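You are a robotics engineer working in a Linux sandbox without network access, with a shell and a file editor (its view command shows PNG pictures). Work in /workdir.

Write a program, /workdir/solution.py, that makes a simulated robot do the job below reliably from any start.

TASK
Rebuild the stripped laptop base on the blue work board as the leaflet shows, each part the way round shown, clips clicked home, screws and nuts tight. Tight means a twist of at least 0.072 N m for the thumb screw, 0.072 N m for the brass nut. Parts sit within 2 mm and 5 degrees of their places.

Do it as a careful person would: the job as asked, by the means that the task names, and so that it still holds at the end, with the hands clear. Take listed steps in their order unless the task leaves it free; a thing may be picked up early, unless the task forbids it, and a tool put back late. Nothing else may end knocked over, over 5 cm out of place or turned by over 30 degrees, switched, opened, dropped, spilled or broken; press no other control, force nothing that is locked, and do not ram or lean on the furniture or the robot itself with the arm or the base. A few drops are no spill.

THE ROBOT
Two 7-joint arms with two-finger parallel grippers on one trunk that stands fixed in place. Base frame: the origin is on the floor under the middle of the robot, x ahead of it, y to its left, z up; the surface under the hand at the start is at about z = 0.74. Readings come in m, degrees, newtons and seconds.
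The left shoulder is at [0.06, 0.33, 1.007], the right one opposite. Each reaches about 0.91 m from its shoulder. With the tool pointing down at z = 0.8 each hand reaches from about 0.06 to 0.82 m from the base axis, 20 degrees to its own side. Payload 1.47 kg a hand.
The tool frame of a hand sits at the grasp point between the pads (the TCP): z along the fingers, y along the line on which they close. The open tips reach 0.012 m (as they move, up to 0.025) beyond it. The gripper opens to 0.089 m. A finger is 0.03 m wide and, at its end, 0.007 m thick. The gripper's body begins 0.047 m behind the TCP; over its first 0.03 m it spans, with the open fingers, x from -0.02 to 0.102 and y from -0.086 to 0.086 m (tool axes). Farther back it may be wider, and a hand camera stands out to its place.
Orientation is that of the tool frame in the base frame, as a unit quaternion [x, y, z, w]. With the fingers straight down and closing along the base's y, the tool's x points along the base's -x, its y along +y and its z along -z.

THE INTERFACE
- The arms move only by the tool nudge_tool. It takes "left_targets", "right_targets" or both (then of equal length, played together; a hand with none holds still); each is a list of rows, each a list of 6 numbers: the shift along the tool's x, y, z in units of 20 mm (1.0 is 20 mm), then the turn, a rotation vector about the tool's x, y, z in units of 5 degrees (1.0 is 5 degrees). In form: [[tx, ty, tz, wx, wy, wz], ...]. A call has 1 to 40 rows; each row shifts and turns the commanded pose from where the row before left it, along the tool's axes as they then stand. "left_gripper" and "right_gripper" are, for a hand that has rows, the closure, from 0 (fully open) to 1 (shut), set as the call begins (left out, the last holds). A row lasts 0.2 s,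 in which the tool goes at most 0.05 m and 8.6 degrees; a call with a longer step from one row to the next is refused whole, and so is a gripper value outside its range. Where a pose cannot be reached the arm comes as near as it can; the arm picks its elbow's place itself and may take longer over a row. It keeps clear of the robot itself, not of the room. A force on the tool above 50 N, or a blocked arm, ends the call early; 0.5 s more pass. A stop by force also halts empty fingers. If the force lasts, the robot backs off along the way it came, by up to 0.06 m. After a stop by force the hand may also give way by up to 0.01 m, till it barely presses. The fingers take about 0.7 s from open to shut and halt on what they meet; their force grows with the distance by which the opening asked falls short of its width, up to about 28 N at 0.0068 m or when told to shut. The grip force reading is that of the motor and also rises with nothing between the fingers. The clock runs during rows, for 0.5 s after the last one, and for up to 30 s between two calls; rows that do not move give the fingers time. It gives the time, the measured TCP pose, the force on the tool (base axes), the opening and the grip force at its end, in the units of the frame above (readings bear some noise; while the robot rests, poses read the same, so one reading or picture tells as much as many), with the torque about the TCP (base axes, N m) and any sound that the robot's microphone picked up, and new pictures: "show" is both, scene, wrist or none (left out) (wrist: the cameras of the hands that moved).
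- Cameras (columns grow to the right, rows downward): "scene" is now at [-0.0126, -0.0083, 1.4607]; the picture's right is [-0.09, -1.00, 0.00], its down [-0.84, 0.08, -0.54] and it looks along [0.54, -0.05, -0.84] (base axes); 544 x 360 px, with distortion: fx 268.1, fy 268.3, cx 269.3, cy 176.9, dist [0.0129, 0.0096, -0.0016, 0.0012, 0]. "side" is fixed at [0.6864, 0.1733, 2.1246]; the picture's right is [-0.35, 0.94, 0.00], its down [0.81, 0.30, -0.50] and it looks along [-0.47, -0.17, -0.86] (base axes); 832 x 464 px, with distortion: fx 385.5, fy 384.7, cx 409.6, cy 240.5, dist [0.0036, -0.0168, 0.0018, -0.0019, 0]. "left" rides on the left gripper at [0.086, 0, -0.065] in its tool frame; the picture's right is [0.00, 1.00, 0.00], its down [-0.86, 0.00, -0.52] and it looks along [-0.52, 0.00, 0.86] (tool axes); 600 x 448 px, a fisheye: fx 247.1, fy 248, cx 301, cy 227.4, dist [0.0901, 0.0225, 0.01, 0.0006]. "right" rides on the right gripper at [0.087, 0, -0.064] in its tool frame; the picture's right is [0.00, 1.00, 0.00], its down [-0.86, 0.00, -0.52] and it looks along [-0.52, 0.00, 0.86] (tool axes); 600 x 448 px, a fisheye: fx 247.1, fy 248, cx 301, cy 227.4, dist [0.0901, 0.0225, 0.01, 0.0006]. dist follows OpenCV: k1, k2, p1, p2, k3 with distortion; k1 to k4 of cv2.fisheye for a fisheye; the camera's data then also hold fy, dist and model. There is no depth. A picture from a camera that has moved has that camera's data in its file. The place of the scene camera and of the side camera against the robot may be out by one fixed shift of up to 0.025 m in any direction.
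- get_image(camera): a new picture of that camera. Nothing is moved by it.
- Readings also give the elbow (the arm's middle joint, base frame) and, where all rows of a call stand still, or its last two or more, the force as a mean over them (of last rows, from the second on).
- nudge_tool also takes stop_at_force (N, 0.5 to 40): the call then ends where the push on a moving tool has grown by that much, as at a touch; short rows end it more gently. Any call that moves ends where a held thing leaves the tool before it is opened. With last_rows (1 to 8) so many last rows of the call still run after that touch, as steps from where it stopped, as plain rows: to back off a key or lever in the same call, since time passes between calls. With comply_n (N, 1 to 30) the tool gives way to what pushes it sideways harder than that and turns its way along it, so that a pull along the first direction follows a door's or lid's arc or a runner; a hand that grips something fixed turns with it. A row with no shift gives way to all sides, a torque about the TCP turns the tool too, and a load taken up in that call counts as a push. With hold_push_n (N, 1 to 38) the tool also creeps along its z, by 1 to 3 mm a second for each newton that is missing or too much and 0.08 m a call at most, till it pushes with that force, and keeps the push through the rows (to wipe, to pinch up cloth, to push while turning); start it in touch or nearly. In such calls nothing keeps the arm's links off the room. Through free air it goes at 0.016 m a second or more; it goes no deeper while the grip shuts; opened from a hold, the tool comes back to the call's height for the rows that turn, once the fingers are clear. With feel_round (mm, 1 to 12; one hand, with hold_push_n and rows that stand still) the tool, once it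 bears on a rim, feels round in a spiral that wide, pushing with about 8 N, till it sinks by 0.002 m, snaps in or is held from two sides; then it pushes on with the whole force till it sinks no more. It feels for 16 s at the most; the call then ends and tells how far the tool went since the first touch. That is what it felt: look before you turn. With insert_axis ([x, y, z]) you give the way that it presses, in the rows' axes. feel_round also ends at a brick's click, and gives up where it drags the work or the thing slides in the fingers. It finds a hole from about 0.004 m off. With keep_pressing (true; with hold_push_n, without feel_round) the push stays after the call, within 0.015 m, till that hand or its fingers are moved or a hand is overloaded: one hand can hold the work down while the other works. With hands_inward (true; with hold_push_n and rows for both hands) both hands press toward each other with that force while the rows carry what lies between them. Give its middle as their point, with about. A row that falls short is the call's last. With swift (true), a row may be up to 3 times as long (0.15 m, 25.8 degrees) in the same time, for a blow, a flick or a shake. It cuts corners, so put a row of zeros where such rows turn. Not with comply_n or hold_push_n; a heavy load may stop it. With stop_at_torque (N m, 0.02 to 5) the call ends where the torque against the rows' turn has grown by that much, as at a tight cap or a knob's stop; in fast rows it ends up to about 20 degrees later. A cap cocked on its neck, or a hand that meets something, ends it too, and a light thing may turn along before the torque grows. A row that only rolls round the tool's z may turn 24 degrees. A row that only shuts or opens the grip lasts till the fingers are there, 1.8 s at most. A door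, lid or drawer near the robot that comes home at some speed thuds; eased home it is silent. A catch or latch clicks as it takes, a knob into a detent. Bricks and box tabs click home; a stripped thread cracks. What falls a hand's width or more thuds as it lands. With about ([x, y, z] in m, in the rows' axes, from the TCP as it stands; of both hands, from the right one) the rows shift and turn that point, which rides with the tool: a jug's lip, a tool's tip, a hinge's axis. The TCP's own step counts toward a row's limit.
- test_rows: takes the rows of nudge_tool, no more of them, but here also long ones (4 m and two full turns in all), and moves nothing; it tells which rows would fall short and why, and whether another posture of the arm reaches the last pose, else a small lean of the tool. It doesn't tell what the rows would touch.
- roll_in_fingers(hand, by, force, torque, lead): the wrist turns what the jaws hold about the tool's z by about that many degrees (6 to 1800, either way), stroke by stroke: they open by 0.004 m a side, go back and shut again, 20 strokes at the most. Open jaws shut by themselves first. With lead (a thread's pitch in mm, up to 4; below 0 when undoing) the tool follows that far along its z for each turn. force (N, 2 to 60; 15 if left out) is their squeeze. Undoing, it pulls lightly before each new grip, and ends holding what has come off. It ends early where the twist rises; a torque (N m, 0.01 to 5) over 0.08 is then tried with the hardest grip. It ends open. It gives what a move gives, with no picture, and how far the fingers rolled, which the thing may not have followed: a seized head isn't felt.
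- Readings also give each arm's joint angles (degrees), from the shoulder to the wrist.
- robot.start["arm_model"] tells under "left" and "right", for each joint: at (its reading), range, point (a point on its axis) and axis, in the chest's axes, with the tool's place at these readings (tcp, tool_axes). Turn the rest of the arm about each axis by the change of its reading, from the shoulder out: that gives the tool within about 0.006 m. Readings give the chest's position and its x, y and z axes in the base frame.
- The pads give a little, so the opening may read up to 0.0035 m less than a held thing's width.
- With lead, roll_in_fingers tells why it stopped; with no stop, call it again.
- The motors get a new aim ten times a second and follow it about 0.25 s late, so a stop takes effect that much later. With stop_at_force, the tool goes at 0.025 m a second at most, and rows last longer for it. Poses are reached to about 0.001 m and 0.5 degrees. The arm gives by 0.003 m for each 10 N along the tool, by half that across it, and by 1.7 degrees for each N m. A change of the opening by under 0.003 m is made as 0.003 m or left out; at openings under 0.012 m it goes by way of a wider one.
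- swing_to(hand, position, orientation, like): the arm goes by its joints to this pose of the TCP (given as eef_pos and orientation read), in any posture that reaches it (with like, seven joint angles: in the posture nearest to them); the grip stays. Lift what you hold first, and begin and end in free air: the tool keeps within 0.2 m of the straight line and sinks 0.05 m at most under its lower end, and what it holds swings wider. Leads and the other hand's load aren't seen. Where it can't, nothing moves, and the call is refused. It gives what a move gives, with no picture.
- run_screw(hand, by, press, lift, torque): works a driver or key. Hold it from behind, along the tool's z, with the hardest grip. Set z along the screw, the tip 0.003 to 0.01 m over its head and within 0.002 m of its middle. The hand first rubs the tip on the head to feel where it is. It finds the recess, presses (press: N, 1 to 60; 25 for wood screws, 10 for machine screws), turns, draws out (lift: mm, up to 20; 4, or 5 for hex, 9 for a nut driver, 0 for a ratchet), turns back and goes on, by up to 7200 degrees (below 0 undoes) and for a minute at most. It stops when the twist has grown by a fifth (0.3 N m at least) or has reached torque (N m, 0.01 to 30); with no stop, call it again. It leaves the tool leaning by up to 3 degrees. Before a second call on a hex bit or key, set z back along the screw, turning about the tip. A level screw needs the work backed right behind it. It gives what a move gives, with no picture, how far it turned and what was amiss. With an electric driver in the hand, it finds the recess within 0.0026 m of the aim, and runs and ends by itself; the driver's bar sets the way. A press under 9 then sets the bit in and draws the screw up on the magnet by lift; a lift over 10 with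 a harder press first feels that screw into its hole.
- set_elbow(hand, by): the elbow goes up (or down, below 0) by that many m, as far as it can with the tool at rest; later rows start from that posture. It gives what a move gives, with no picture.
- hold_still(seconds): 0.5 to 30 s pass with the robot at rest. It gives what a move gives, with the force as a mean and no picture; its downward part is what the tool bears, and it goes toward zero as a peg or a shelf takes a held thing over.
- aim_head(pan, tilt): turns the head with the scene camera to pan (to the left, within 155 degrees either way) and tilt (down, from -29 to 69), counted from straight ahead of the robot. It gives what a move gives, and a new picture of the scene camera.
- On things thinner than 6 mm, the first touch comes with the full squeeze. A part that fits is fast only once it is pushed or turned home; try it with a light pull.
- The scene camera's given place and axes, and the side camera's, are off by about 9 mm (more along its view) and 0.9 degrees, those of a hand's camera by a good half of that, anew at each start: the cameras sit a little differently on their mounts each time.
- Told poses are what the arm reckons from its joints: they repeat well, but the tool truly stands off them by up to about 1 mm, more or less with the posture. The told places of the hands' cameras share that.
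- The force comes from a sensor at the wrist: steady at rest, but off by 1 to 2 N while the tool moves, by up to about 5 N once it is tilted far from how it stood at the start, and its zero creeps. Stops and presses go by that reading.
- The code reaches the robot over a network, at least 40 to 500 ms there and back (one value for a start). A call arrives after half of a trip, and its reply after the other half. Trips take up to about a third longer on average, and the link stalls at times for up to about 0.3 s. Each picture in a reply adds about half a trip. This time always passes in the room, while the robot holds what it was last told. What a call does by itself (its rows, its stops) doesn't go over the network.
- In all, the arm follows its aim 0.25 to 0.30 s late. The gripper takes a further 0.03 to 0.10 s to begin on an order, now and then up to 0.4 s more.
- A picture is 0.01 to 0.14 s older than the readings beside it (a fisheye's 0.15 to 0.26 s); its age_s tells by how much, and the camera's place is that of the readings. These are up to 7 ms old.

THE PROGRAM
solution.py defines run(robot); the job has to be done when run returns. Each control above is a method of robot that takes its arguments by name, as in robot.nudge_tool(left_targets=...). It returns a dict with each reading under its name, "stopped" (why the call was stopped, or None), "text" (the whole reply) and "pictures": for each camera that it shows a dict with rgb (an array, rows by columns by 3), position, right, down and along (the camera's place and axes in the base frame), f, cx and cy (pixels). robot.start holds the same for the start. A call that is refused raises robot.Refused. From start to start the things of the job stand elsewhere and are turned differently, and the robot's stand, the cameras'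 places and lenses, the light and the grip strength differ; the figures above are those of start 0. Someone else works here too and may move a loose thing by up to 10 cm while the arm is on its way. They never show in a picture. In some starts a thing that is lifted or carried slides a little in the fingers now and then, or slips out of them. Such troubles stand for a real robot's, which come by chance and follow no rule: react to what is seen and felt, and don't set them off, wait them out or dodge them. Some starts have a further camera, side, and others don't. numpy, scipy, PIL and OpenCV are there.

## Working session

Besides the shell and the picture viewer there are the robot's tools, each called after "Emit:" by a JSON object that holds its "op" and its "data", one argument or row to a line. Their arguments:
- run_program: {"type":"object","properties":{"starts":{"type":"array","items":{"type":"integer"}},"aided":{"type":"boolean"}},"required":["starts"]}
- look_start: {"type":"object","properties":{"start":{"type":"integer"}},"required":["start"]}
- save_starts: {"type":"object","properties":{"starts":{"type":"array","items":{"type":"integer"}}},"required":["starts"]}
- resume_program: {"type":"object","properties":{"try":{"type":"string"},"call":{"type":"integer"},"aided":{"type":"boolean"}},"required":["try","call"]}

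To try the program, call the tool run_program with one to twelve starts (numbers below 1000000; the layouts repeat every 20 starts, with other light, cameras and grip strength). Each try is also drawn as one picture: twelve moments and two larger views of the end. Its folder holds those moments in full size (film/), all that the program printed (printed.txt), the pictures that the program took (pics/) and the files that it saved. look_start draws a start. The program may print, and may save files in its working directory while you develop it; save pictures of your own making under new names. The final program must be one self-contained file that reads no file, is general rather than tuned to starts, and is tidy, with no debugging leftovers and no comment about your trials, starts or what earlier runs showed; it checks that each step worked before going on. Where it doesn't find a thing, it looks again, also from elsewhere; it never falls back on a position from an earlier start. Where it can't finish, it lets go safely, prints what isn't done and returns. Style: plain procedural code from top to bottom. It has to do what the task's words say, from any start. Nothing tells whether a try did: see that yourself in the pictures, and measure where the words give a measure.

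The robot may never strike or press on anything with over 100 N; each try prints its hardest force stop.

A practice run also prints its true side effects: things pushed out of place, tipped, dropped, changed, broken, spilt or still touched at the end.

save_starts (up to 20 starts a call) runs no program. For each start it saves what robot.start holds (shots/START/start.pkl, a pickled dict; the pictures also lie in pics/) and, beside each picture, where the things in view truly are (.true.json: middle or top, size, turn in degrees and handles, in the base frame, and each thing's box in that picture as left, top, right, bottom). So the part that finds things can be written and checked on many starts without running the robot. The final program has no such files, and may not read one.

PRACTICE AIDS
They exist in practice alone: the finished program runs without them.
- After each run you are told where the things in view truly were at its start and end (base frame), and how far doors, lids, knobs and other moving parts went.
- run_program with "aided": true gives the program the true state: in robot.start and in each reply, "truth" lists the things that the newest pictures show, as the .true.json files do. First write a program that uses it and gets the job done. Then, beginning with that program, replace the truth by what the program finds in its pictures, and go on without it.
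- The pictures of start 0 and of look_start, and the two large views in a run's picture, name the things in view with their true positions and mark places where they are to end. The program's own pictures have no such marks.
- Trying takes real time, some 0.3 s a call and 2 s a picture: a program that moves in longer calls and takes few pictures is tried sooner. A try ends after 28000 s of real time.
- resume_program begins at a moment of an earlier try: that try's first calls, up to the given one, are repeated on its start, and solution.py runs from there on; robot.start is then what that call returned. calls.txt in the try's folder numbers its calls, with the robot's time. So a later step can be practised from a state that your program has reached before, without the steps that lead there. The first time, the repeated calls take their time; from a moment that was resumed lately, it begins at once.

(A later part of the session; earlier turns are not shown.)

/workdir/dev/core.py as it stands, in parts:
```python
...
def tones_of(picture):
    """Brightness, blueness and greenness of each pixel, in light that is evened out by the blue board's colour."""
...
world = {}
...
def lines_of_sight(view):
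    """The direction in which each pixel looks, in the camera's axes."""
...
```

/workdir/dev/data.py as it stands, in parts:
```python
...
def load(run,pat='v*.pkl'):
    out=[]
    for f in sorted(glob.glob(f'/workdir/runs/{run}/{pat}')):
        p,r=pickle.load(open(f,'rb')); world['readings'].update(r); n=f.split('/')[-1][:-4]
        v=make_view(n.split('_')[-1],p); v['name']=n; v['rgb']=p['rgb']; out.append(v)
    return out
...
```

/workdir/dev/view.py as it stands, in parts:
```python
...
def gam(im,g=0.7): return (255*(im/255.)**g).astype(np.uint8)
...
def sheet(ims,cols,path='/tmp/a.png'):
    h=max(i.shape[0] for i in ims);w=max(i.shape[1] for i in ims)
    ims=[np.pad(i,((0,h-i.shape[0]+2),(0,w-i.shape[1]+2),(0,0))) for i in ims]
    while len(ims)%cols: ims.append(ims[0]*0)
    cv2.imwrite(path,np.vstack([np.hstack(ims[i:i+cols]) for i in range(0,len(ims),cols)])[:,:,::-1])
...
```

```bash
cd /workdir/runs; for s in 6 10 13 19; do echo == $s; sed -n '/STATE stock/,$p' 009_start$s/log.txt | cut -c1-190; done
```

```text
== 6
  48 p022   89.0 STATE stock real 280
  48 p022   89.0 STEP 6 jack
  52 p023  119.3 examined jack 1 [4.1, 3.9, 2.2, 2.1] [[293.37 338.81 747.6 ] r[ -0.7  -1.  104. ]]
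  52 p023  119.3 plan left (0, -7, 7.4, 0, 14) 23 1.67 [-75.88  -0.5   -4.68] [ 0.06 -1.02  1.06]
  54 p024  121.9 examined jack 2 [4.4, 4.4, 2.9, 2.8] [[293.37 338.98 749.09] r[  0.1   0.8 102.8]]
  54 p024  121.9 plan left (0, -7, 7.4, 0, 14) 23 1.62 [-1.34 -0.92  1.19] [ 0.48  1.72 -1.41]
  56 p024  126.4 down 0.21 [-0.19  0.6  -0.21] 22.80 [0.2 0.3 0.1]
  60 p024  130.1 shut [-0.81 -0.3  -0.98] [0.11 0.2  0.13] 14.00 [0.  0.2 0. ] 21.4
  63 p025  135.7 in hand [ 0.24 -0.04  0.05] [-0.02 -0.27 -0.  ] 0.26 14.00
  63 p025  135.7 host base [ 0.25 -0.83 -0.21] [-0.04  0.05 -0.21] 0.47
  68 p025  141.5 push 4 [-0.16 -0.05  3.15] [0.  0.6 0.2] 14.00
  69 p025  143.6 push 12 [ 0.34 -0.24  2.54] [ 0.1 -0.1  0.1] 14.00
  70 p025  145.9 push 25 [-0.2  -0.47 -0.46] [-3.7  4.6 15.2] 14.00
  72 p026  148.4 opened [-0.29 -0.38 -0.25] [ 0.2  0.2 -0.1] 18.00
  76 p028  152.2 host base [ 0.42 -0.08 -0.59] [-0.05  0.13 -0.01] 0.50
  76 p028  152.2 CHECK jack [ 0.12 -0.86  0.48] [-3.69 -0.66  2.28] 0.62
  78 p028  158.0 press 5 [-0.11  0.53 -1.14] [-0.2  0.3  0.5]
  79 p028  160.1 press 15 [-0.11  0.33 -1.14] [-0.3  0.4  0.9]
  80 p028  162.6 press 35 [ 0.39  0.23 -1.84] [-5.7  4.6 23.3]
  84 p030  166.4 host base [ 0.21 -0.16 -0.05] [-0.01  0.15 -0.14] 0.50
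  84 p030  166.4 CHECK jack [-0.44 -0.99 -1.3 ] [-7.01  0.52  0.66] 0.68
  84 p030  166.4 STATE 6 real 518
  84 p030  166.4 STEP 18 battery
  88 p031  173.5 examined battery 1 [4.5, 2.9] [[591.66 409.83 748.76] r[-0.1 -0.2 -0.1]]
  88 p031  173.5 plan left (0, 0, 9, 0, 47) 56 0.39 [-70.63   0.15  -5.57] [-0.17  0.03 -0.22]
  90 p032  175.8 examined battery 2 [1.6, 1.4] [[592.77 409.62 748.96] r[0.  2.1 2.2]]
  92 p033  178.3 examined battery 1 [4.4, 2.9] [[591.72 409.74 748.77] r[-0.   0.9  0. ]]
  92 p033  178.3 plan left (0, 0, 9, 0, 47) 56 0.39 [-69.43   1.2   -5.52] [0.85 0.13 0.09]
  94 p034  180.6 examined battery 2 [3.6, 1.8] [[591.82 409.89 748.83] r[ 0.1  0.1 -0. ]]
  94 p034  180.6 STATE 18 real 549
  94 p034  180.6 STEP 0 fan
  99 p035  191.0 examined fan 1 [2.5, 2.5, 2.4, 2.4] [[ 311.94 -301.05  749.3 ] r[ -3.4  -3.  -66.8]]
  99 p035  191.0 plan right (0, 0, 5.7, 90, 56) 65 0.75 [-54.95 -47.11  -1.77] [ 0.44  4.46 40.24]
 101 p036  194.1 examined fan 2 [5.4, 3.6, 3.5, 3.4] [[ 311.1  -299.84  749.05] r[   0.3   -0.  -107.1]]
 101 p036  194.1 plan right (0, 0, 5.7, 90, 56) 65 1.37 [ 2.27  0.04 -0.26] [ -0.04  -4.27 -40.26]
 103 p037  197.5 examined fan 3 [2.1, 2.0, 2.0, 1.9] [[ 312.12 -300.67  749.01] r[ -0.5  -1.  -59.6]]
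 103 p037  197.5 plan right (0, 0, 5.7, 90, 56) 65 0.93 [ 0.43 -0.75 -0.32] [ 0.38  0.94 47.49]
 105 p038  201.5 examined fan 4 [5.1, 3.4, 3.4, 3.2] [[ 311.05 -299.82  749.  ] r[   0.1   -0.2 -107.1]]
 105 p038  201.5 plan right (0, 0, 5.7, 90, 56) 65 1.45 [ 0.01  0.3  -0.22] [ -0.56  -1.28 -47.32]
 107 p039  205.8 examined fan 5 [4.6, 3.2, 3.1, 3.0] [[ 311.04 -299.84  748.93] r[  -0.3   -0.2 -107.3]]
 107 p039  205.8 plan right (0, 0, 5.7, 90, 56) 65 0.94 [-0.08  1.17  0.21] [ 0.11  0.38 -0.48]
 109 p039  210.4 down 0.39 [-0.13 -0.04 -0.39] 64.80 [ 0.7 -0.1  0. ]
 113 p039  214.6 shut [ 0.07 -0.15  0.79] [-0.04  0.1  -0.18] 56.00 [0.8 0.3 2.1] 22.1
 116 p040  220.5 in hand [ 0.24  0.03 -0.63] [-0.01  0.25 -0.21] 0.71 56.00
 116 p040  220.5 host base [ 1.75  1.84 -0.47] [-0.03  0.09  0.51] 0.57
 121 p040  227.2 push 4 [0.44 0.07 5.97] [ 0.4 -0.3 -0.1] 56.00
 122 p040  229.3 push 12 [0.23 0.27 5.87] [ 0.6 -0.1  0.4] 56.00
 123 p040  232.0 push 25 [1.6  1.05 3.64] [-5.9 -5.4 19.8] 56.00
 125 p041  233.7 opened [2.5  0.74 3.23] [0.5 0.  0.2] 60.00
 129 p043  237.4 host base [-0.69 -0.77  0.28] [ 0.01  0.02 -0.08] 0.50
 129 p043  237.4 CHECK fan [1.86 1.39 6.18] [ 4.15 -4.67  0.11] 0.64
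 131 p043  242.1 press 5 [ 0.39 -0.08  4.67] [0.7 0.4 0.3]
 132 p043  244.5 press 15 [0.89 0.72 4.37] [0.6 0.  0.2]
 133 p043  247.8 press 35 [ 0.39 -0.58  0.17] [-6.5 -5.5 21.9]
 137 p045  251.5 host base [ 0.43 -0.16  0.21] [-0.07  0.1   0.1 ] 0.64
 137 p045  251.5 CHECK fan [-0.98 -0.41  1.95] [-2.05  2.14 -0.43] 0.63
 137 p045  251.5 STATE 0 real 770
== 10
  48 p022   79.4 STATE stock real 253
  48 p022   79.4 STEP 7 mainboard
  52 p023  107.1 examined mainboard 1 [4.3, 1.1] [[ 657.9  -269.95  761.98] r[ 0.1 -0.2  0.1]]
  52 p023  107.1 plan right (-24, 28, 2.1, 0, 30) 39 0.38 [-98.25  24.92  -5.87] [ 0.29 -0.03  0.23]
  54 p024  109.7 examined mainboard 2 [4.1, 1.2] [[ 657.84 -269.99  761.79] r[ 0.1 -0.3  0.1]]
  54 p024  109.7 plan right (-24, 28, 2.1, 0, 30) 39 0.28 [-0.03 -0.08 -0.73] [-0.07  0.27  0.23]
  56 p024  113.4 down -0.07 [-0.15  0.12  0.07] 38.80 [0.2 0.1 0.3]
  57 p024  114.5 shut [ 0.15 -1.12  2.52] [-0.09 -0.11 -0.07] 22.00 [ 0.4 -0.5  4.2] 0.0
  61 p025  119.3 examined mainboard 1 [4.2, 1.2, 1.2] [[ 646.25 -269.31  761.71] r[ 0.1 -0.   1.2]]
  61 p025  119.3 plan right (-24, 28, 2.1, 0, 30) 39 0.38 [-98.83  34.19  -7.22] [-0.13 -0.09  1.2 ]
  63 p026  121.8 examined mainboard 2 [4.1, 1.3] [[ 646.39 -269.33  761.76] r[0.1 0.2 1.1]]
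  63 p026  121.8 plan right (-24, 28, 2.1, 0, 30) 39 0.28 [0.83 0.11 0.79] [-0.13 -0.23 -0.07]
  65 p026  125.4 down -0.79 [-0.41 -0.24  0.79] 38.80 [ 0.1 -0.1  0. ]
  68 p026  128.4 shut [ 0.12 -0.77  1.51] [ 0.29  0.07 -0.5 ] 22.00 [0.7 0.  3.1] 0.0
  70 p026  131.2 STATE 7 real 390
  70 p026  131.2 STEP 10 processor
  72 p027  133.7 examined processor 1 [6.4, 4.3, 4.2, 4.2] [[434.76 -52.17 755.82] r[ 1.4  1.4 -0.2]]
  72 p027  133.7 plan right (0, 0, 0.2, 0, 35) 44 0.48 [-69.25  -0.99  -3.1 ] [-1.22 -1.38 -0.87]
  74 p028  136.0 examined processor 2 [6.3, 4.4, 4.3, 4.3] [[434.81 -52.1  756.28] r[ 2.6  0.7 -0.3]]
  74 p028  136.0 plan right (0, 0, 0.2, 0, 35) 44 0.39 [ 0.41  0.78 -0.03] [ 0.38 -1.43  0.03]
  76 p028  139.8 down -0.71 [0.49 0.27 0.71] 43.70 [ 0.3 -0.1  0.2]
  80 p028  144.0 shut [0.08 0.54 0.11] [-0.22  0.13 -0.02] 35.30 [-0.6 -0.4  2.7] 16.7
  83 p029  148.4 in hand [-0.32  0.22  0.18] [-0.22  2.45  0.14] 0.57 35.30
  83 p029  148.4 host mainboard [-3.31 -0.13 -0.02] [-0.    0.   -0.57] 0.14
  88 p029  153.8 push 4 [-0.18 -0.09  5.02] [-0.4  0.1  0.5] 35.30
  89 p029  156.0 push 12 [-0.25  1.11  4.83] [-0.4 -0.1  1.5] 35.30
  90 p029  158.7 push 25 [0.27 2.1  4.53] [-6.  -0.6 19.9] 34.70
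  92 p030  160.6 opened [0.08 2.61 3.83] [0.1 0.  0.4] 38.80
  96 p032  164.4 host mainboard [-0.12  0.83 -0.26] [0.02 0.   0.94] 0.11
  96 p032  164.4 CHECK processor [-0.18  0.93  3.47] [ 1.06 -5.29 -0.55] 0.74
  98 p032  169.8 press 5 [ 1.42 -0.56  2.83] [-0.3  0.1  1.6]
  99 p032  172.4 press 15 [ 1.22 -0.26  2.63] [ 0.3 -0.3  2.3]
 100 p032  175.4 press 35 [ 3.12 -0.46  1.63] [-6.2 -0.3 24.5]
 104 p034  179.3 host mainboard [0.68 2.12 0.04] [-0.01  0.02  1.68] 0.11
 104 p034  179.3 CHECK processor [-1.29  1.13  2.84] [ 1.32 -4.16  0.12] 0.67
 104 p034  179.3 STATE 10 real 610
 104 p034  179.3 STEP 11 heat sink
 106 p035  183.5 examined heat sink 1 [5.5, 5.4, 5.0, 4.7] [[ 467.31 -205.12  764.61] r[-0.2 -2.4  0. ]]
 106 p035  183.5 plan right (2, 0, 2.5, 90, 5.4) 14.40 0.22 [-69.41  -0.85  -2.11] [ 0.2  -2.39  0.47]
 108 p036  186.1 examined heat sink 2 [5.0, 5.0, 5.0, 4.9] [[ 467.3  -205.07  764.31] r[-0.1 -1.  -0.3]]
 108 p036  186.1 plan right (2, 0, 2.5, 90, 5.4) 14.40 0.19 [-1.03 -0.05 -0.85] [-0.09  1.3  -0.37]
 110 p036  190.8 down -0.38 [0.37 0.18 0.38] 14.00 [-0.4  0.   2.6]
 114 p036  194.5 shut [ 0.03 -0.39 -0.48] [-0.02  0.08 -0.21] 5.90 [0.2 0.2 0. ] 27.4
 117 p037  197.9 in hand [-0.14  0.25  0.56] [-0.14  1.34  0.21] 0.12 0.00
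 117 p037  197.9 host mainboard [-1.07  0.44  0.01] [ 0.   -0.    0.03] 0.03
 120 p037  204.5 push 4 [ 0.14  0.34 -5.69] [ 0.3 -0.1  0.3] 0.00
 121 p037  205.8 push 12 [-0.38 -0.54 -7.09] [-0.3 -1.3  3.2] 0.00
 122 p037  206.9 push 25 [-0.48 -0.54 -7.09] [-2.6 -1.   6. ] 0.00
 124 p038  209.1 opened [-0.18 -0.45 -6.49] [ 0.2 -1.3  2.1] 9.50
 128 p040  212.8 host mainboard [2.3  0.35 0.02] [ 0.   -0.   -0.03] 0.03
 128 p040  212.8 CHECK heat sink [-1.28  2.43  2.11] [ 1.61  0.76 -0.89] 0.12
 130 p040  219.8 press 5 [  0.11  -0.06 -13.43] [ 0.1 -0.1  0.2]
 131 p040  220.7 press 15 [  0.21  -0.16 -13.13] [ 0.  -0.2  0. ]
 132 p040  221.5 press 35 [  0.31  -0.26 -14.13] [ 0.  -0.1  0.1]
 136 p042  225.3 host mainboard [ 2.05 -0.16 -0.01] [ 0.   -0.   -0.09] 0.03
 136 p042  225.3 CHECK heat sink [-1.63  2.25  2.08] [ 1.16  0.5  -0.27] 0.12
 136 p042  225.3 STATE 11 real 762
== 13
  48 p022   75.5 STATE stock real 255
  48 p022   75.5 STEP 7 mainboard
  50 p023  100.8 examined mainboard 1 [4.0, 1.1] [[ 508.4  -369.19  762.48] r[ 0.1 -0.3  0.1]]
  50 p023  100.8 plan right (-24, 28, 2.1, 0, 30) 39 0.52 [-97.25  23.95  -7.14] [ 0.05  0.01 -0.04]
  52 p024  103.1 examined mainboard 2 [3.7, 1.0] [[ 508.15 -369.22  762.26] r[-0.1 -0.5  0.3]]
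  52 p024  103.1 plan right (-24, 28, 2.1, 0, 30) 39 0.39 [ 0.16  0.14 -0.14] [0.46 0.16 0.1 ]
  54 p024  106.5 down -0.06 [ 0.19 -0.07  0.06] 38.80 [ 0.1 -0.5 -0.4]
  55 p024  107.8 shut [-0.39 -0.97  2.42] [ 0.43 -0.08 -0.1 ] 21.90 [-1.1 -0.5  5.5] 0.0
  61 p025  116.0 examined mainboard 1 [3.9, 1.1] [[ 508.86 -368.98  762.04] r[ 0.1 -0.2  0.1]]
  61 p025  116.0 plan right (-24, 28, 2.1, 0, 30) 39 0.52 [-98.13  23.57  -6.91] [-0.05  0.15 -0.2 ]
  63 p026  118.3 examined mainboard 2 [3.7, 1.1] [[ 508.86 -369.13  762.07] r[ 0.2 -0.1  0.1]]
  63 p026  118.3 plan right (-24, 28, 2.1, 0, 30) 39 0.39 [0.57 0.33 0.49] [-0.03  0.12 -0.18]
  65 p026  121.6 down -0.38 [0.09 0.07 0.38] 38.80 [ 0.1 -0.5 -0.3]
  68 p026  124.2 shut [ 0.11 -0.98  1.61] [0.03 0.04 0.26] 21.90 [0.2 0.  4.2] 0.0
  70 p026  127.2 STATE 7 real 398
  70 p026  127.2 STEP 14 memory
  72 p027  130.0 examined memory 1 [2.9, 0.3] [[284.79 -47.93 755.64] r[0.4 0.4 0. ]]
  72 p027  130.0 plan right (0, 0, 0.8, 0, 30) 36 1.38 [-85.4   -0.17  -0.73] [-0.38 -0.43  0.69]
  74 p028  132.1 examined memory 2 [] []
  76 p029  134.1 examined memory 1 [5.2, 2.2, 1.7] [[284.23 -63.82 755.1 ] r[0.5 0.5 0.1]]
  76 p029  134.1 plan right (0, 0, 0.8, 0, 30) 36 1.33 [-53.44  -1.27  -2.88] [-0.62 -0.41  0.07]
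  78 p030  136.1 examined memory 2 [4.9, 1.5] [[284.31 -63.81 755.38] r[0.6 0.7 0.2]]
  78 p030  136.1 plan right (0, 0, 0.8, 0, 30) 36 1.26 [-0.14  0.54  0.43] [-0.17 -0.23  0.16]
  80 p030  139.3 down 0.06 [ 0.36  0.49 -0.06] 36.00 [ 0.3 -0.5  0.1]
  84 p030  142.7 shut [-0.06  0.81  0.25] [ 0.01  0.23 -0.16] 29.90 [-0.4 -0.4  0. ] 27.3
  87 p031  147.1 in hand [-0.38 -0.15 -0.1 ] [-0.11  0.04 -0.01] 0.56 29.90
  87 p031  147.1 host mainboard [-3.14  0.6  -0.11] [-0.01  0.    0.82] 0.50
  92 p031  152.0 push 4 [0.28 0.41 1.12] [-0.1 -0.5  0. ] 29.90
  93 p031  154.1 push 12 [-0.02  1.41  0.91] [-0.5 -0.6  1. ] 29.90
  94 p031  156.1 push 25 [0.18 1.31 0.71] [-3.8 -0.2 17.6] 29.90
  96 p032  157.9 opened [0.18 1.11 0.82] [ 0.1 -0.4 -0.4] 34.00
 100 p034  161.4 host mainboard [-0.08 -0.45 -0.1 ] [-0.01 -0.03 -0.55] 0.50
 100 p034  161.4 CHECK memory [-0.07 -0.27  0.28] [ 0.42 -0.26 -0.18] 0.74
 102 p034  166.8 press 5 [ 0.83  0.64 -0.61] [-0.1 -0.3  0.5]
 103 p034  168.9 press 15 [ 1.03  0.64 -0.61] [ 0.  -0.8  0.9]
 104 p034  171.3 press 35 [ 1.73  0.44 -1.31] [-7.4 -0.2 24. ]
 108 p036  174.9 host mainboard [-1.22 -0.51 -0.06] [ 0.   -0.01  0.49] 0.52
 108 p036  174.9 CHECK memory [-1.43 -0.62  0.79] [-0.86 -0.28  0.53] 0.67
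 108 p036  174.9 STATE 14 real 603
 108 p036  174.9 STEP 16 cell
 110 p037  179.0 examined cell 1 [6.7, 6.7] [[291.23 119.74 753.83] r[ 1.   0.5 -4. ]]
 110 p037  179.0 plan right (0, 0, 1.5, 0, 20) 29 1.33 [-58.03  37.93   0.24] [ -0.31  -1.29 -32.39]
 112 p038  181.4 examined cell 2 [5.3, 5.3] [[291.08 120.11 756.61] r[  1.1 -18.6 157. ]]
 112 p038  181.4 plan right (0, 0, 1.5, 0, 20) 29 1.11 [ 9.43 -1.38  3.36] [ -0.81 -12.58 -17.66]
 114 p039  183.6 examined cell 3 [5.4, 5.4] [[291.11 120.08 756.47] r[  5.2 -13.3 105.8]]
 114 p039  183.6 plan right (0, 0, 1.5, 0, 20) 29 0.92 [ 0.41  2.07 -0.3 ] [  2.36  -0.33 -51.7 ]
 116 p040  186.8 examined cell 4 [5.4, 5.4] [[291.09 120.03 756.01] r[  8.4  -7.  -16.3]]
 116 p040  186.8 plan right (0, 0, 1.5, 0, 20) 29 1.66 [-1.86  5.07 -0.08] [ 6.9  -0.02 57.98]
 118 p041  190.1 examined cell 5 [5.8, 5.8] [[291.17 119.86 756.05] r[-10.3 -12.1 167.3]]
 118 p041  190.1 plan right (0, 0, 1.5, 0, 20) 29 1.07 [-0.   -0.73 -0.01] [-0.63 -0.29  4.26]
 120 p041  193.4 down 0.43 [ 0.47 -0.55 -0.43] 28.70 [-0.1 -0.6 -0.7]
 124 p041  197.5 shut [0.2  0.98 0.79] [ 0.12 -0.23 -0.23] 12.40 [ 0.  -0.6 -0.5] 0.1
 128 p042  201.9 examined cell 1 [6.5, 6.5] [[296.83 119.66 753.55] r[ -1.5  -0.5 168.3]]
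 128 p042  201.9 plan right (0, 0, 1.5, 0, 20) 29 1.05 [-70.31  -5.35  -2.17] [ 1.21 -0.69  0.32]
 130 p043  203.9 examined cell 2 [5.0, 5.0] [[296.41 120.28 757.29] r[14.5 -0.4 -9.5]]
 130 p043  203.9 plan right (0, 0, 1.5, 0, 20) 29 0.97 [10.18 -1.65  4.43] [ -2.22 -13.78   1.85]
 132 p044  205.5 examined cell 3 [5.2, 5.2] [[296.43 120.33 757.27] r[12.9 -3.3 12.3]]
 132 p044  205.5 plan right (0, 0, 1.5, 0, 20) 29 0.94 [-1.3   0.69  0.22] [ 0.22  1.27 22.07]
 134 p045  207.8 examined cell 4 [5.3, 5.3] [[296.48 120.11 756.48] r[12.2 -2.6  7.4]]
 134 p045  207.8 plan right (0, 0, 1.5, 0, 20) 29 0.81 [-0.67 -0.44 -0.25] [-0.1   0.85 -4.85]
 136 p045  211.2 down 0.35 [ 0.5   0.34 -0.35] 28.70 [ 0.3 -0.7 -0.1]
 140 p045  214.8 shut [-0.16  0.24 -0.57] [ 0.22 -0.48 -0.28] 12.10 [ 0.  -0.3  0. ] 0.2
 142 p045  217.6 STATE 16 real 706
== 19
  48 p022   77.2 STATE stock real 263
  48 p022   77.2 STEP 7 mainboard
  52 p023  105.1 examined mainboard 1 [4.2, 1.2] [[ 558.15 -319.68  762.75] r[-0.  -0.2  0.2]]
  52 p023  105.1 plan right (-24, 28, 2.1, 0, 30) 39 0.47 [-98.97  24.44  -7.42] [-0.   -0.28 -0.11]
  54 p024  107.6 examined mainboard 2 [4.0, 1.2] [[ 558.26 -319.7   762.82] r[0.1 0.  0.1]]
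  54 p024  107.6 plan right (-24, 28, 2.1, 0, 30) 39 0.34 [-0.11 -0.12  0.03] [-0.34  0.1   0.27]
  56 p024  111.0 down -0.33 [0.47 0.29 0.33] 38.80 [-0.1 -0.2  0.4]
  60 p024  115.3 shut [ 0.13 -0.99  1.87] [ 0.26 -0.02  0.3 ] 21.60 [-0.4  0.1  1.5] 0.1
  64 p025  120.2 examined mainboard 1 [] []
  64 p025  120.2 STATE 7 real 375
  64 p025  120.2 STEP 17 radio card
  66 p026  124.3 examined radio card 1 [4.6, 2.1, 2.0, 2.0] [[ 335.28 -167.67  756.62] r[ 1.2  0.6 -0. ]]
  66 p026  124.3 plan right (0, 0, 0, 90, 30) 39 0.46 [-69.83  -2.57  -1.19] [-1.22  0.42  0.65]
  68 p027  126.6 examined radio card 2 [4.5, 3.5, 3.4, 2.2] [[ 335.26 -167.62  756.41] r[-0.1  1.2  0. ]]
  68 p027  126.6 plan right (0, 0, 0, 90, 30) 39 0.36 [-0.12  0.92 -0.43] [1.08 0.47 0.23]
  70 p027  130.3 down 0.44 [ 0.62 -0.   -0.44] 38.40 [-0.3  0.   0.7]
  74 p027  134.1 shut [-0.64  0.   -0.35] [ 0.06  0.22 -0.24] 30.00 [ 0.  -0.2  0.5] 22.2
  77 p028  138.2 in hand [-0.25 -0.01  0.19] [ 0.17  1.15 -0.18] 0.46 30.00
  77 p028  138.2 host mainboard [-1.54  0.04 -0.45] [-0.07 -0.    0.98] 0.56
  82 p028  143.4 push 4 [-0.54  0.11  2.69] [0.1 0.1 0.5] 30.00
  83 p028  145.3 push 12 [-0.74  0.21  1.89] [-0.6 -0.1  1.1] 30.00
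  84 p028  147.6 push 25 [-1.14  0.11  1.69] [-6.6 -0.2 21.4] 30.00
  86 p029  150.0 opened [-0.74  0.01  1.79] [-0.1  0.   0.5] 34.00
  90 p031  153.7 host mainboard [ 0.69  0.25 -0.12] [-0.03  0.01  1.05] 0.56
  90 p031  153.7 CHECK radio card [0.77 0.16 0.86] [0.33 1.07 0.19] 0.76
  92 p031  159.1 press 5 [0.71 0.02 0.28] [0.  0.  0.9]
  93 p031  161.2 press 15 [0.71 0.12 0.18] [-0.2 -0.2  1.1]
  94 p031  163.9    !! nudge_tool heard: snap
  94 p031  163.9 press 35 [ 1.91  0.12 -1.52] [-7.   1.  24.8]
  98 p033  167.7 host mainboard [-0.27 -0.05 -0.16] [-0.09  0.01  0.64] 0.59
  98 p033  167.7 CHECK radio card [-0.23 -0.2  -0.24] [0.26 1.83 0.37] 0.68
  98 p033  167.7 STATE 17 real 583
  98 p033  167.7 STEP 15 memory
 100 p034  171.7 examined memory 1 [4.7, 1.4] [[334.97 -13.77 755.86] r[-0.2  0.2  0.1]]
 100 p034  171.7 plan right (0, 0, 0.8, 0, 30) 39 0.56 [-68.82   1.08   0.21] [-0.13  0.15  0.06]
 102 p035  173.9 examined memory 2 [2.9, -0.2] [[334.92   2.34 756.05] r[1.1 0.3 0.1]]
 102 p035  173.9 plan right (0, 0, 0.8, 0, 30) 39 0.51 [-15.12   0.35   0.61] [-0.02 -1.52  0.06]
 104 p036  176.2 examined memory 3 [] []
 106 p037  178.4 examined memory 1 [2.3, 1.2] [[328.8  -13.68 755.3 ] r[  0.4  -0.5 180. ]]
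 106 p037  178.4 plan right (0, 0, 0.8, 0, 30) 39 1.58 [-54.04   4.71  -0.47] [-0.04  0.07 -0.21]
 108 p038  180.7 examined memory 2 [] []
 108 p038  180.7 STATE 15 real 612
```

```bash
cd /workdir; python - <<'E'
import json,glob
for f in sorted(glob.glob('shots/13/pics/*.true.json'))[:4]:
    for t in json.load(open(f))['things']:
        if 'mainboard' in t['name'] or 'heat' in t['name']: print(f,t)
E
```

```text
shots/13/pics/000_left.true.json {'name': 'laptop mainboard', 'centre': [0.508, -0.37, 0.77], 'size': [0.176, 0.108, 0.017], 'yaw': -90.0, 'tilt': 0, 'foot_top_z': [0.762, 0.779], 'box': [39, 202, 118, 249]}
shots/13/pics/000_left.true.json {'name': 'laptop heat sink', 'centre': [0.36, -0.315, 0.761], 'size': [0.088, 0.118, 0.025], 'yaw': -90.0, 'tilt': 0, 'foot_top_z': [0.748, 0.773], 'box': [45, 118, 82, 189]}
shots/13/pics/000_right.true.json {'name': 'laptop mainboard', 'centre': [0.508, -0.37, 0.77], 'size': [0.176, 0.108, 0.017], 'yaw': -90.0, 'tilt': 0, 'foot_top_z': [0.762, 0.779], 'box': [158, 190, 271, 251]}
shots/13/pics/000_right.true.json {'name': 'laptop heat sink', 'centre': [0.36, -0.315, 0.761], 'size': [0.088, 0.118, 0.025], 'yaw': -90.0, 'tilt': 0, 'foot_top_z': [0.748, 0.773], 'box': [205, 79, 270, 170]}
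shots/13/pics/000_scene.true.json {'name': 'laptop mainboard', 'centre': [0.508, -0.37, 0.77], 'size': [0.176, 0.108, 0.017], 'yaw': -90.0, 'tilt': 0, 'foot_top_z': [0.762, 0.779], 'box': [315, 117, 382, 152]}
shots/13/pics/000_scene.true.json {'name': 'laptop heat sink', 'centre': [0.36, -0.315, 0.761], 'size': [0.088, 0.118, 0.025], 'yaw': -90.0, 'tilt': 0, 'foot_top_z': [0.748, 0.773], 'box': [335, 158, 360, 199]}
shots/13/pics/000_side.true.json {'name': 'laptop mainboard', 'centre': [0.508, -0.37, 0.77], 'size': [0.176, 0.108, 0.017], 'yaw': -90.0, 'tilt': 0, 'foot_top_z': [0.762, 0.779], 'box': [236, 321, 294, 367]}
shots/13/pics/000_side.true.json {'name': 'laptop heat sink', 'centre': [0.36, -0.315, 0.761], 'size': [0.088, 0.118, 0.025], 'yaw': -90.0, 'tilt': 0, 'foot_top_z': [0.748, 0.773], 'box': [280, 297, 315, 324]}
```

```bash
cd /workdir/dev; cat >> data.py <<'E'
def pic(run,n):
    k=pickle.load(open(f'/workdir/runs/{run}/p{n:03d}.pkl','rb')); rgb=cv2.imdecode(k['png'],1)
    v=dict(k,picture=rgb.astype(np.float32),rgb=rgb,name=f'p{n}'); v['tones']=tones_of(v['picture'])
    world.setdefault('rays',{})
    if v['camera'] not in world['rays']: world['rays'][v['camera']]=lines_of_sight(v)
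    return v
def raw(run,ns,cols=2,scale=1.0,g=0.75,crop=None):
    ims=[]
    for n in ns:
        r,n=(n if isinstance(n,tuple) else (run,n))
        im=V.gam(pic(r,n)['rgb'],g)
        if crop: im=im[crop[1]:crop[3],crop[0]:crop[2]]
        im=cv2.resize(im,None,fx=scale,fy=scale,interpolation=cv2.INTER_CUBIC); cv2.putText(im,f'{r} p{n}',(5,15),0,0.5,(255,255,0)); ims.append(im)
    V.sheet(ims,cols)
E
python -c "
from data import *
raw('009_start13',[23,24,('009_start19',23),('009_start19',25)],2,1.2)"
```

```text
(no output)
```

View /tmp/a.png

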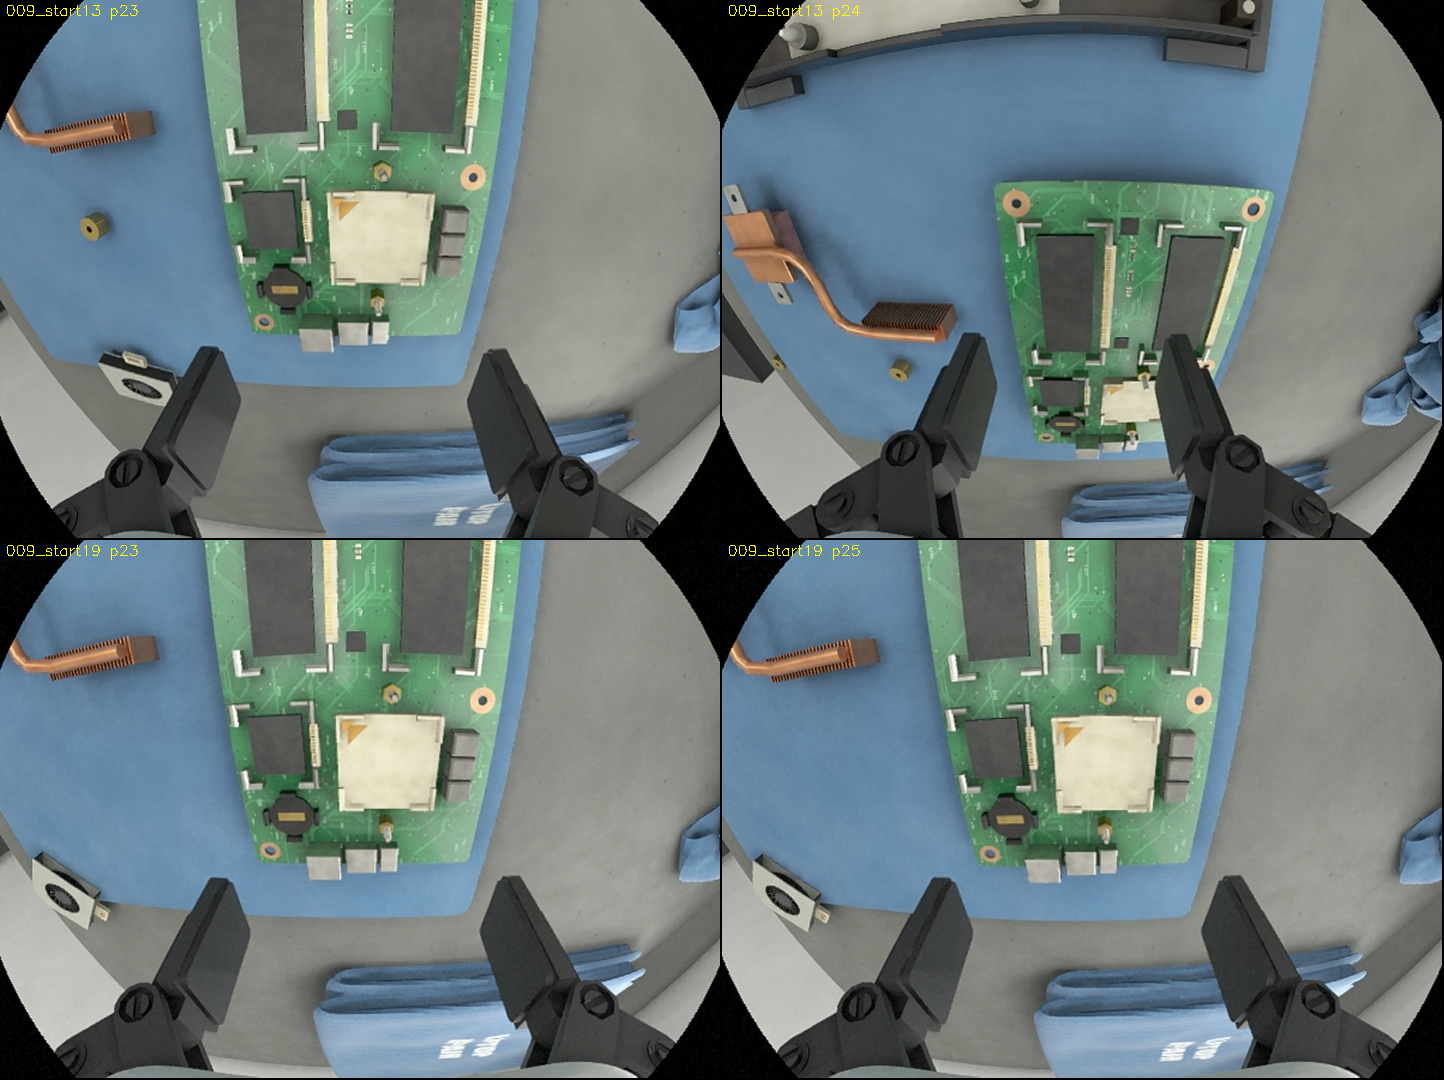

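```bash
cd /workdir/runs; ls 009_start1 | grep -v pkl; ls 009_start1/film; for s in 1 3 16; do echo == $s; sed -n '/STATE stock/,$p' 009_start$s/log.txt | grep -v -e examined -e plan -e host| cut -c1-150; done
```

```text
calls.txt
film
film.png
log.txt
pics
printed.txt
replies.txt
solution.py
00_0s.png
01_18s.png
02_34s.png
03_52s.png
04_73s.png
05_110s.png
06_124s.png
07_147s.png
08_174s.png
09_206s.png
10_232s.png
11_268s.png
== 1
  48 p022   86.2 STATE stock real 277
  48 p022   86.2 STEP 3 drive
  56 p024  122.1 down -0.28 [ 0.36 -0.4   0.28] 62.80 [-0.1 -0.5  0. ]
  60 p024  126.9 shut [0.66 0.8  0.71] [ 0.15 -0.24 -0.1 ] 54.00 [-0.2 -1.   0.9] 27.6
  63 p025  131.2 in hand [-0.52  0.2  -0.89] [ 0.02  0.47 -0.15] 0.65 54.00
  68 p025  138.2 push 4 [ 0.58  0.12 -0.12] [-0.1 -0.4  0.1] 54.00
  69 p025  140.1 push 12 [ 0.78 -0.28 -0.32] [-0.8  0.2  1.5] 54.00
  70 p025  142.2 push 25 [ 0.69  0.02 -0.82] [-5.3  3.3 18. ] 54.00
  72 p026  144.8 opened [ 0.48 -0.08 -0.42] [-0.2  0.1  0.2] 58.00
  76 p028  149.3 CHECK drive [ 0.55 -0.23  0.52] [ 0.94 -0.29  0.28] 0.65
  78 p028  155.1 press 5 [0.35 0.13 1.27] [-0.2 -0.2  0.6]
  79 p028  157.1 press 15 [ 0.55 -0.07  1.27] [-0.7 -0.3  1.7]
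  80 p028  160.4    !! nudge_tool heard: snap
  80 p028  160.4 press 35 [0.65 0.13 0.47] [-0.3 -0.5 -0.3]
  84 p030  164.8 CHECK drive [ 0.56 -0.17 -1.06] [1.02 0.94 0.32] 0.74
  84 p030  164.8 STATE 3 real 522
  84 p030  164.8 STEP 4 switch card
  90 p032  175.8 down -0.39 [-0.07  0.01  0.39] 22.80 [ 0.1 -0.2 -0.1]
  92 p032  178.2 shut [ 0.07  0.19 -0.09] [-0.11  0.04  0.  ] 14.00 [-0.2 -0.2 -0.1] 20.8
  95 p033  182.6 in hand [-0.14  0.08  0.03] [ 0.02  0.13 -0.03] 0.63 14.00
  99 p033  189.0 push 4 [-0.22 -0.32  0.46] [-0.1 -0.4  0.3] 14.00
 100 p033  190.9 push 12 [-0.42 -0.22  0.36] [ 0.2 -0.4  0.1] 14.00
 101 p033  193.1 push 25 [-0.52 -0.52  0.26] [-8.1  2.7 18.5] 14.00
 103 p034  195.4 opened [-0.52 -0.62  0.16] [-0.3 -0.6 -0.3] 18.00
 107 p036  199.7 CHECK switch card [ 0.6  -0.08  0.3 ] [-0.23 -0.43  0.14] 0.60
 109 p036  205.7 press 5 [ 0.44 -0.3  -0.14] [ 0.  -0.3  0.3]
 110 p036  207.7 press 15 [ 0.34 -0.5  -0.14] [ 0.  -0.3  1.2]
 111 p036  210.6 press 35 [ 0.94 -0.6  -0.44] [-12.9   5.2  30.4]
 115 p038  215.1 CHECK switch card [-0.15  0.61  0.34] [0.32 0.17 0.06] 0.62
 115 p038  215.1 STATE 4 real 697
 115 p038  215.1 STEP 5 port card
 121 p040  226.4 down 0.68 [-0.12  0.17 -0.68] 22.80 [-0.4 -0.4 -0.3]
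 125 p040  230.8 shut [ 0.42  0.72 -0.42] [-0.01 -0.02  0.06] 14.00 [ 0.2 -0.1  0.3] 22.0
 128 p041  234.2 in hand [-0.05  0.17 -0.15] [ 0.02 -0.84  0.07] 0.47 14.00
 133 p041  241.6 push 4 [-0.17 -0.07  0.53] [-0.3 -0.5  0.7] 14.00
 134 p041  243.4 push 12 [-0.56  0.13  0.63] [0.  0.1 1. ] 14.00
 135 p041  246.1 push 25 [-0.46  0.03  0.33] [-0.1  0.   1.1] 14.00
 137 p042  247.8 opened [ 0.43 -0.17  0.43] [-0.2 -0.3 -0.2] 18.40
 141 p044  252.2 CHECK port card [-0.11  0.44  0.5 ] [ 2.72 -0.67  0.28] 0.54
 143 p044  257.5 press 5 [ 0.56 -0.6   7.72] [-0.6 -0.2 -0.3]
 144 p044  259.5 press 15 [ 0.86 -0.8   7.72] [-0.1 -0.4 -0.3]
 145 p044  262.7 press 35 [ 0.86 -0.9   7.62] [-0.8  0.2  1.8]
 149 p046  267.0 CHECK port card [ 0.18 -0.2   0.09] [-1.1  -0.26  0.1 ] 0.67
 149 p046  267.0 STATE 5 real 866
== 3
  48 p022   70.5 STATE stock real 247
  48 p022   70.5 STEP 0 fan
  56 p024  105.9 down -0.04 [0.05 0.63 0.04] 64.80 [-0.1 -0.2  0.1]
  60 p024  109.7 shut [ 0.17 -0.19  0.11] [ 0.21 -0.14  0.01] 56.00 [-0.1 -0.3  0.2] 27.4
  63 p025  114.7 in hand [-0.65 -0.22 -0.02] [-0.33 -0.54  0.07] 0.70 56.00
  68 p025  120.4 push 4 [-0.37 -0.17  6.13] [-0.3 -0.4  0.2] 56.00
  69 p025  122.3 push 12 [-0.57 -0.27  5.83] [-0.5 -0.6  0.2] 56.00
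  70 p025  125.1 push 25 [-0.08 -0.18  5.13] [-0.4 -1.2 -0.6] 56.00
  72 p026  126.1 opened [0.03 0.13 5.83] [ 0.2 -0.1  0.1] 59.90
  76 p028  129.4 CHECK fan [-1.55 -1.38  3.61] [-0.69  1.04 -0.36] 0.68
  78 p028  134.1 press 5 [ 0.57 -0.19  1.36] [ 0.  -0.4  1. ]
  79 p028  136.6 press 15 [0.67 0.31 1.36] [-0.3 -0.3  1.4]
  80 p028  139.3    !! nudge_tool heard: snap
  80 p028  139.3 press 35 [0.67 0.11 0.16] [-7.3 -5.5 20.3]
  84 p030  142.6 CHECK fan [-1.02 -1.85  1.77] [-0.76  0.67 -0.4 ] 0.65
  84 p030  142.6 STATE 0 real 499
  84 p030  142.6 STEP 18 battery
  93 p032  157.3 down -0.89 [ 0.55 -0.28  0.89] 56.00 [ 0.  -0.1 -0.7]
  97 p032  160.6 shut [0.56 0.4  0.51] [-0.06  0.24 -0.43] 48.10 [-1.6  0.5  2.5] 24.2
 100 p033  164.4 in hand [-0.4  -0.06  1.21] [-0.2  -0.29 -0.09] 0.75 48.10
 103 p033  168.3 push 4 [-0.3  -0.06  1.59] [-0.6 -0.1 -1.9] 48.10
 104 p033  170.4 push 12 [-0.2  -0.35  0.79] [-0.9  0.2 -2. ] 48.10
 105 p033  172.4    !! nudge_tool heard: snap
 105 p033  172.4 push 25 [-0.21  0.05 -0.41] [-6.3  1.7 12. ] 48.10
 107 p034  174.6 opened [-0.21  0.15 -0.41] [ 0.   0.  -0.4] 50.80
 111 p036  178.1 CHECK battery [ 0.62  0.21 -0.04] [-0.34 -0.22  0.15] 0.62
 113 p036  183.7 press 5 [ 0.39  0.16 -0.65] [-0.2 -0.4  0.3]
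 114 p036  185.8 press 15 [ 0.39  0.16 -0.65] [-0.4  0.   0.8]
 115 p036  188.2 press 35 [ 0.69 -0.04 -0.75] [-10.7   3.7  21.3]
 119 p038  191.7 CHECK battery [ 0.77 -0.16  0.23] [-0.6  -1.02  0.29] 0.63
 119 p038  191.7 STATE 18 real 665
 119 p038  191.7 STEP 1 speaker
 123 p040  196.2 STATE 1 real 680
== 16
  48 p022   78.7 STATE stock real 260
  48 p022   78.7 STEP 18 battery
  56 p024  112.5 down -0.36 [ 0.19 -0.5   0.36] 56.00 [-0.1 -0.1 -0.1]
  60 p024  116.4 shut [ 0.51 -0.7  -0.25] [-0.21 -0.42 -0.13] 48.10 [-0.7  1.1 -0.2] 25.0
  63 p025  120.5 in hand [-0.53 -0.32  0.82] [-0.36 -0.58 -0.39] 0.75 48.10
  68 p025  127.4 push 4 [-0.7   0.03  1.61] [-1.3 -0.1 -1.6] 48.10
  69 p025  129.7 push 12 [-0.1  -0.47  1.41] [-0.5 -0.1 -1.4] 48.10
  70 p025  131.8 push 25 [-0.7  -0.47  1.01] [-5.7  2.9 12.1] 48.10
  72 p026  134.5 opened [-0.2  -0.17  1.21] [ 0.  -0.2 -0.1] 50.70
  76 p028  138.3 CHECK battery [0.21 0.28 0.47] [ 0.44 -1.    0.15] 0.71
  78 p028  144.3 press 5 [ 0.64 -0.54 -0.34] [-0.5  0.4  0.9]
  79 p028  147.2    !! nudge_tool heard: snap
  79 p028  147.2 press 15 [ 0.84 -0.74 -0.84] [ 0.1 -0.1 -0.1]
  80 p028  149.8 press 35 [ 0.54 -0.54 -1.64] [-6.6  3.4 16. ]
  84 p030  153.8 CHECK battery [ 0.39 -0.04 -0.3 ] [ 0.06 -0.52  0.22] 0.65
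  84 p030  153.8 STATE 18 real 529
  84 p030  153.8 STEP 3 drive
  90 p032  164.5 down 0.03 [-0.17 -0.22 -0.03] 62.90 [ 0.4 -0.2  0.1]
  91 p032  166.2 shut [0.47 0.12 0.13] [ 0.07 -0.13 -0.43] 54.00 [-0.1 -0.1  0. ] 27.6
  94 p033  170.3 in hand [-1.25 -0.17  0.02] [ 0.25 -1.74  0.05] 0.59 54.00
  99 p033  176.7 push 4 [-0.21  0.18 -0.1 ] [0.  0.  0.1] 54.00
 100 p033  178.5 push 12 [-0.41  0.38 -0.  ] [-0.3  0.2  0.5] 54.00
 101 p033  180.7 push 25 [-0.41  0.38 -0.6 ] [-6.7  4.7 14.8] 54.00
 103 p034  183.0 opened [-0.31  0.28 -0.3 ] [ 0.2 -0.1 -0.1] 58.00
 107 p036  187.0 CHECK drive [ 0.22 -0.11 -1.03] [ 0.55  1.19 -0.07] 0.54
 109 p036  192.7 press 5 [ 0.72  0.13 -0.06] [-0.1 -0.1  0.4]
 110 p036  195.0 press 15 [ 0.72  0.43 -0.16] [-0.4  0.2  1.1]
 111 p036  197.7 press 35 [ 0.72  0.03 -0.56] [-7.5  5.7 22.2]
 115 p038  201.8 CHECK drive [-0.1   0.06 -0.96] [ 5.22 -0.4  -0.02] 0.58
 115 p038  201.8 STATE 3 real 706
 115 p038  201.8 STEP 6 jack
 121 p040  213.4 down 0.17 [-0.59  0.6  -0.17] 22.80 [0.1 0.  0.2]
 122 p040  214.5 shut [ 0.65 -0.68  0.16] [-0.17  0.23 -0.04] 14.10 [ 0.  -0.2  0. ] 21.6
 125 p041  220.6 in hand [ 0.1  -0.06  0.03] [ 0.01  0.16 -0.02] 0.22 14.10
 128 p041  224.8 push 4 [ 0.27 -0.19  3.89] [-0.1  0.   0.1] 14.10
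 129 p041  226.9 push 12 [ 0.17 -0.09  3.59] [-0.5  0.2  0.1] 14.10
 130 p041  229.4 push 25 [-0.03 -0.59  3.5 ] [-11.    4.4  20.2] 14.10
 132 p042  231.9 opened [0.27 0.81 3.09] [-1.5  0.1  0.3] 18.10
 136 p044  235.9 CHECK jack [-1.44 -0.82  2.18] [-5.31  2.96 -0.02] 0.57
 138 p044  241.7 press 5 [ 0.3  -0.51 -0.07] [ 0.  -0.1  0.7]
 139 p044  244.0 press 15 [ 0.5  -0.61 -0.07] [-0.3  0.1  1.4]
 140 p044  246.7    !! nudge_tool heard: snap
 140 p044  246.7 press 35 [ 1.2  -1.01 -1.37] [-6.9  2.8 19.7]
 144 p046  250.8 CHECK jack [-0.02 -0.67 -3.81] [-10.7   -0.37  -1.24] 0.63
 144 p046  250.8 STATE 6 real 887
```

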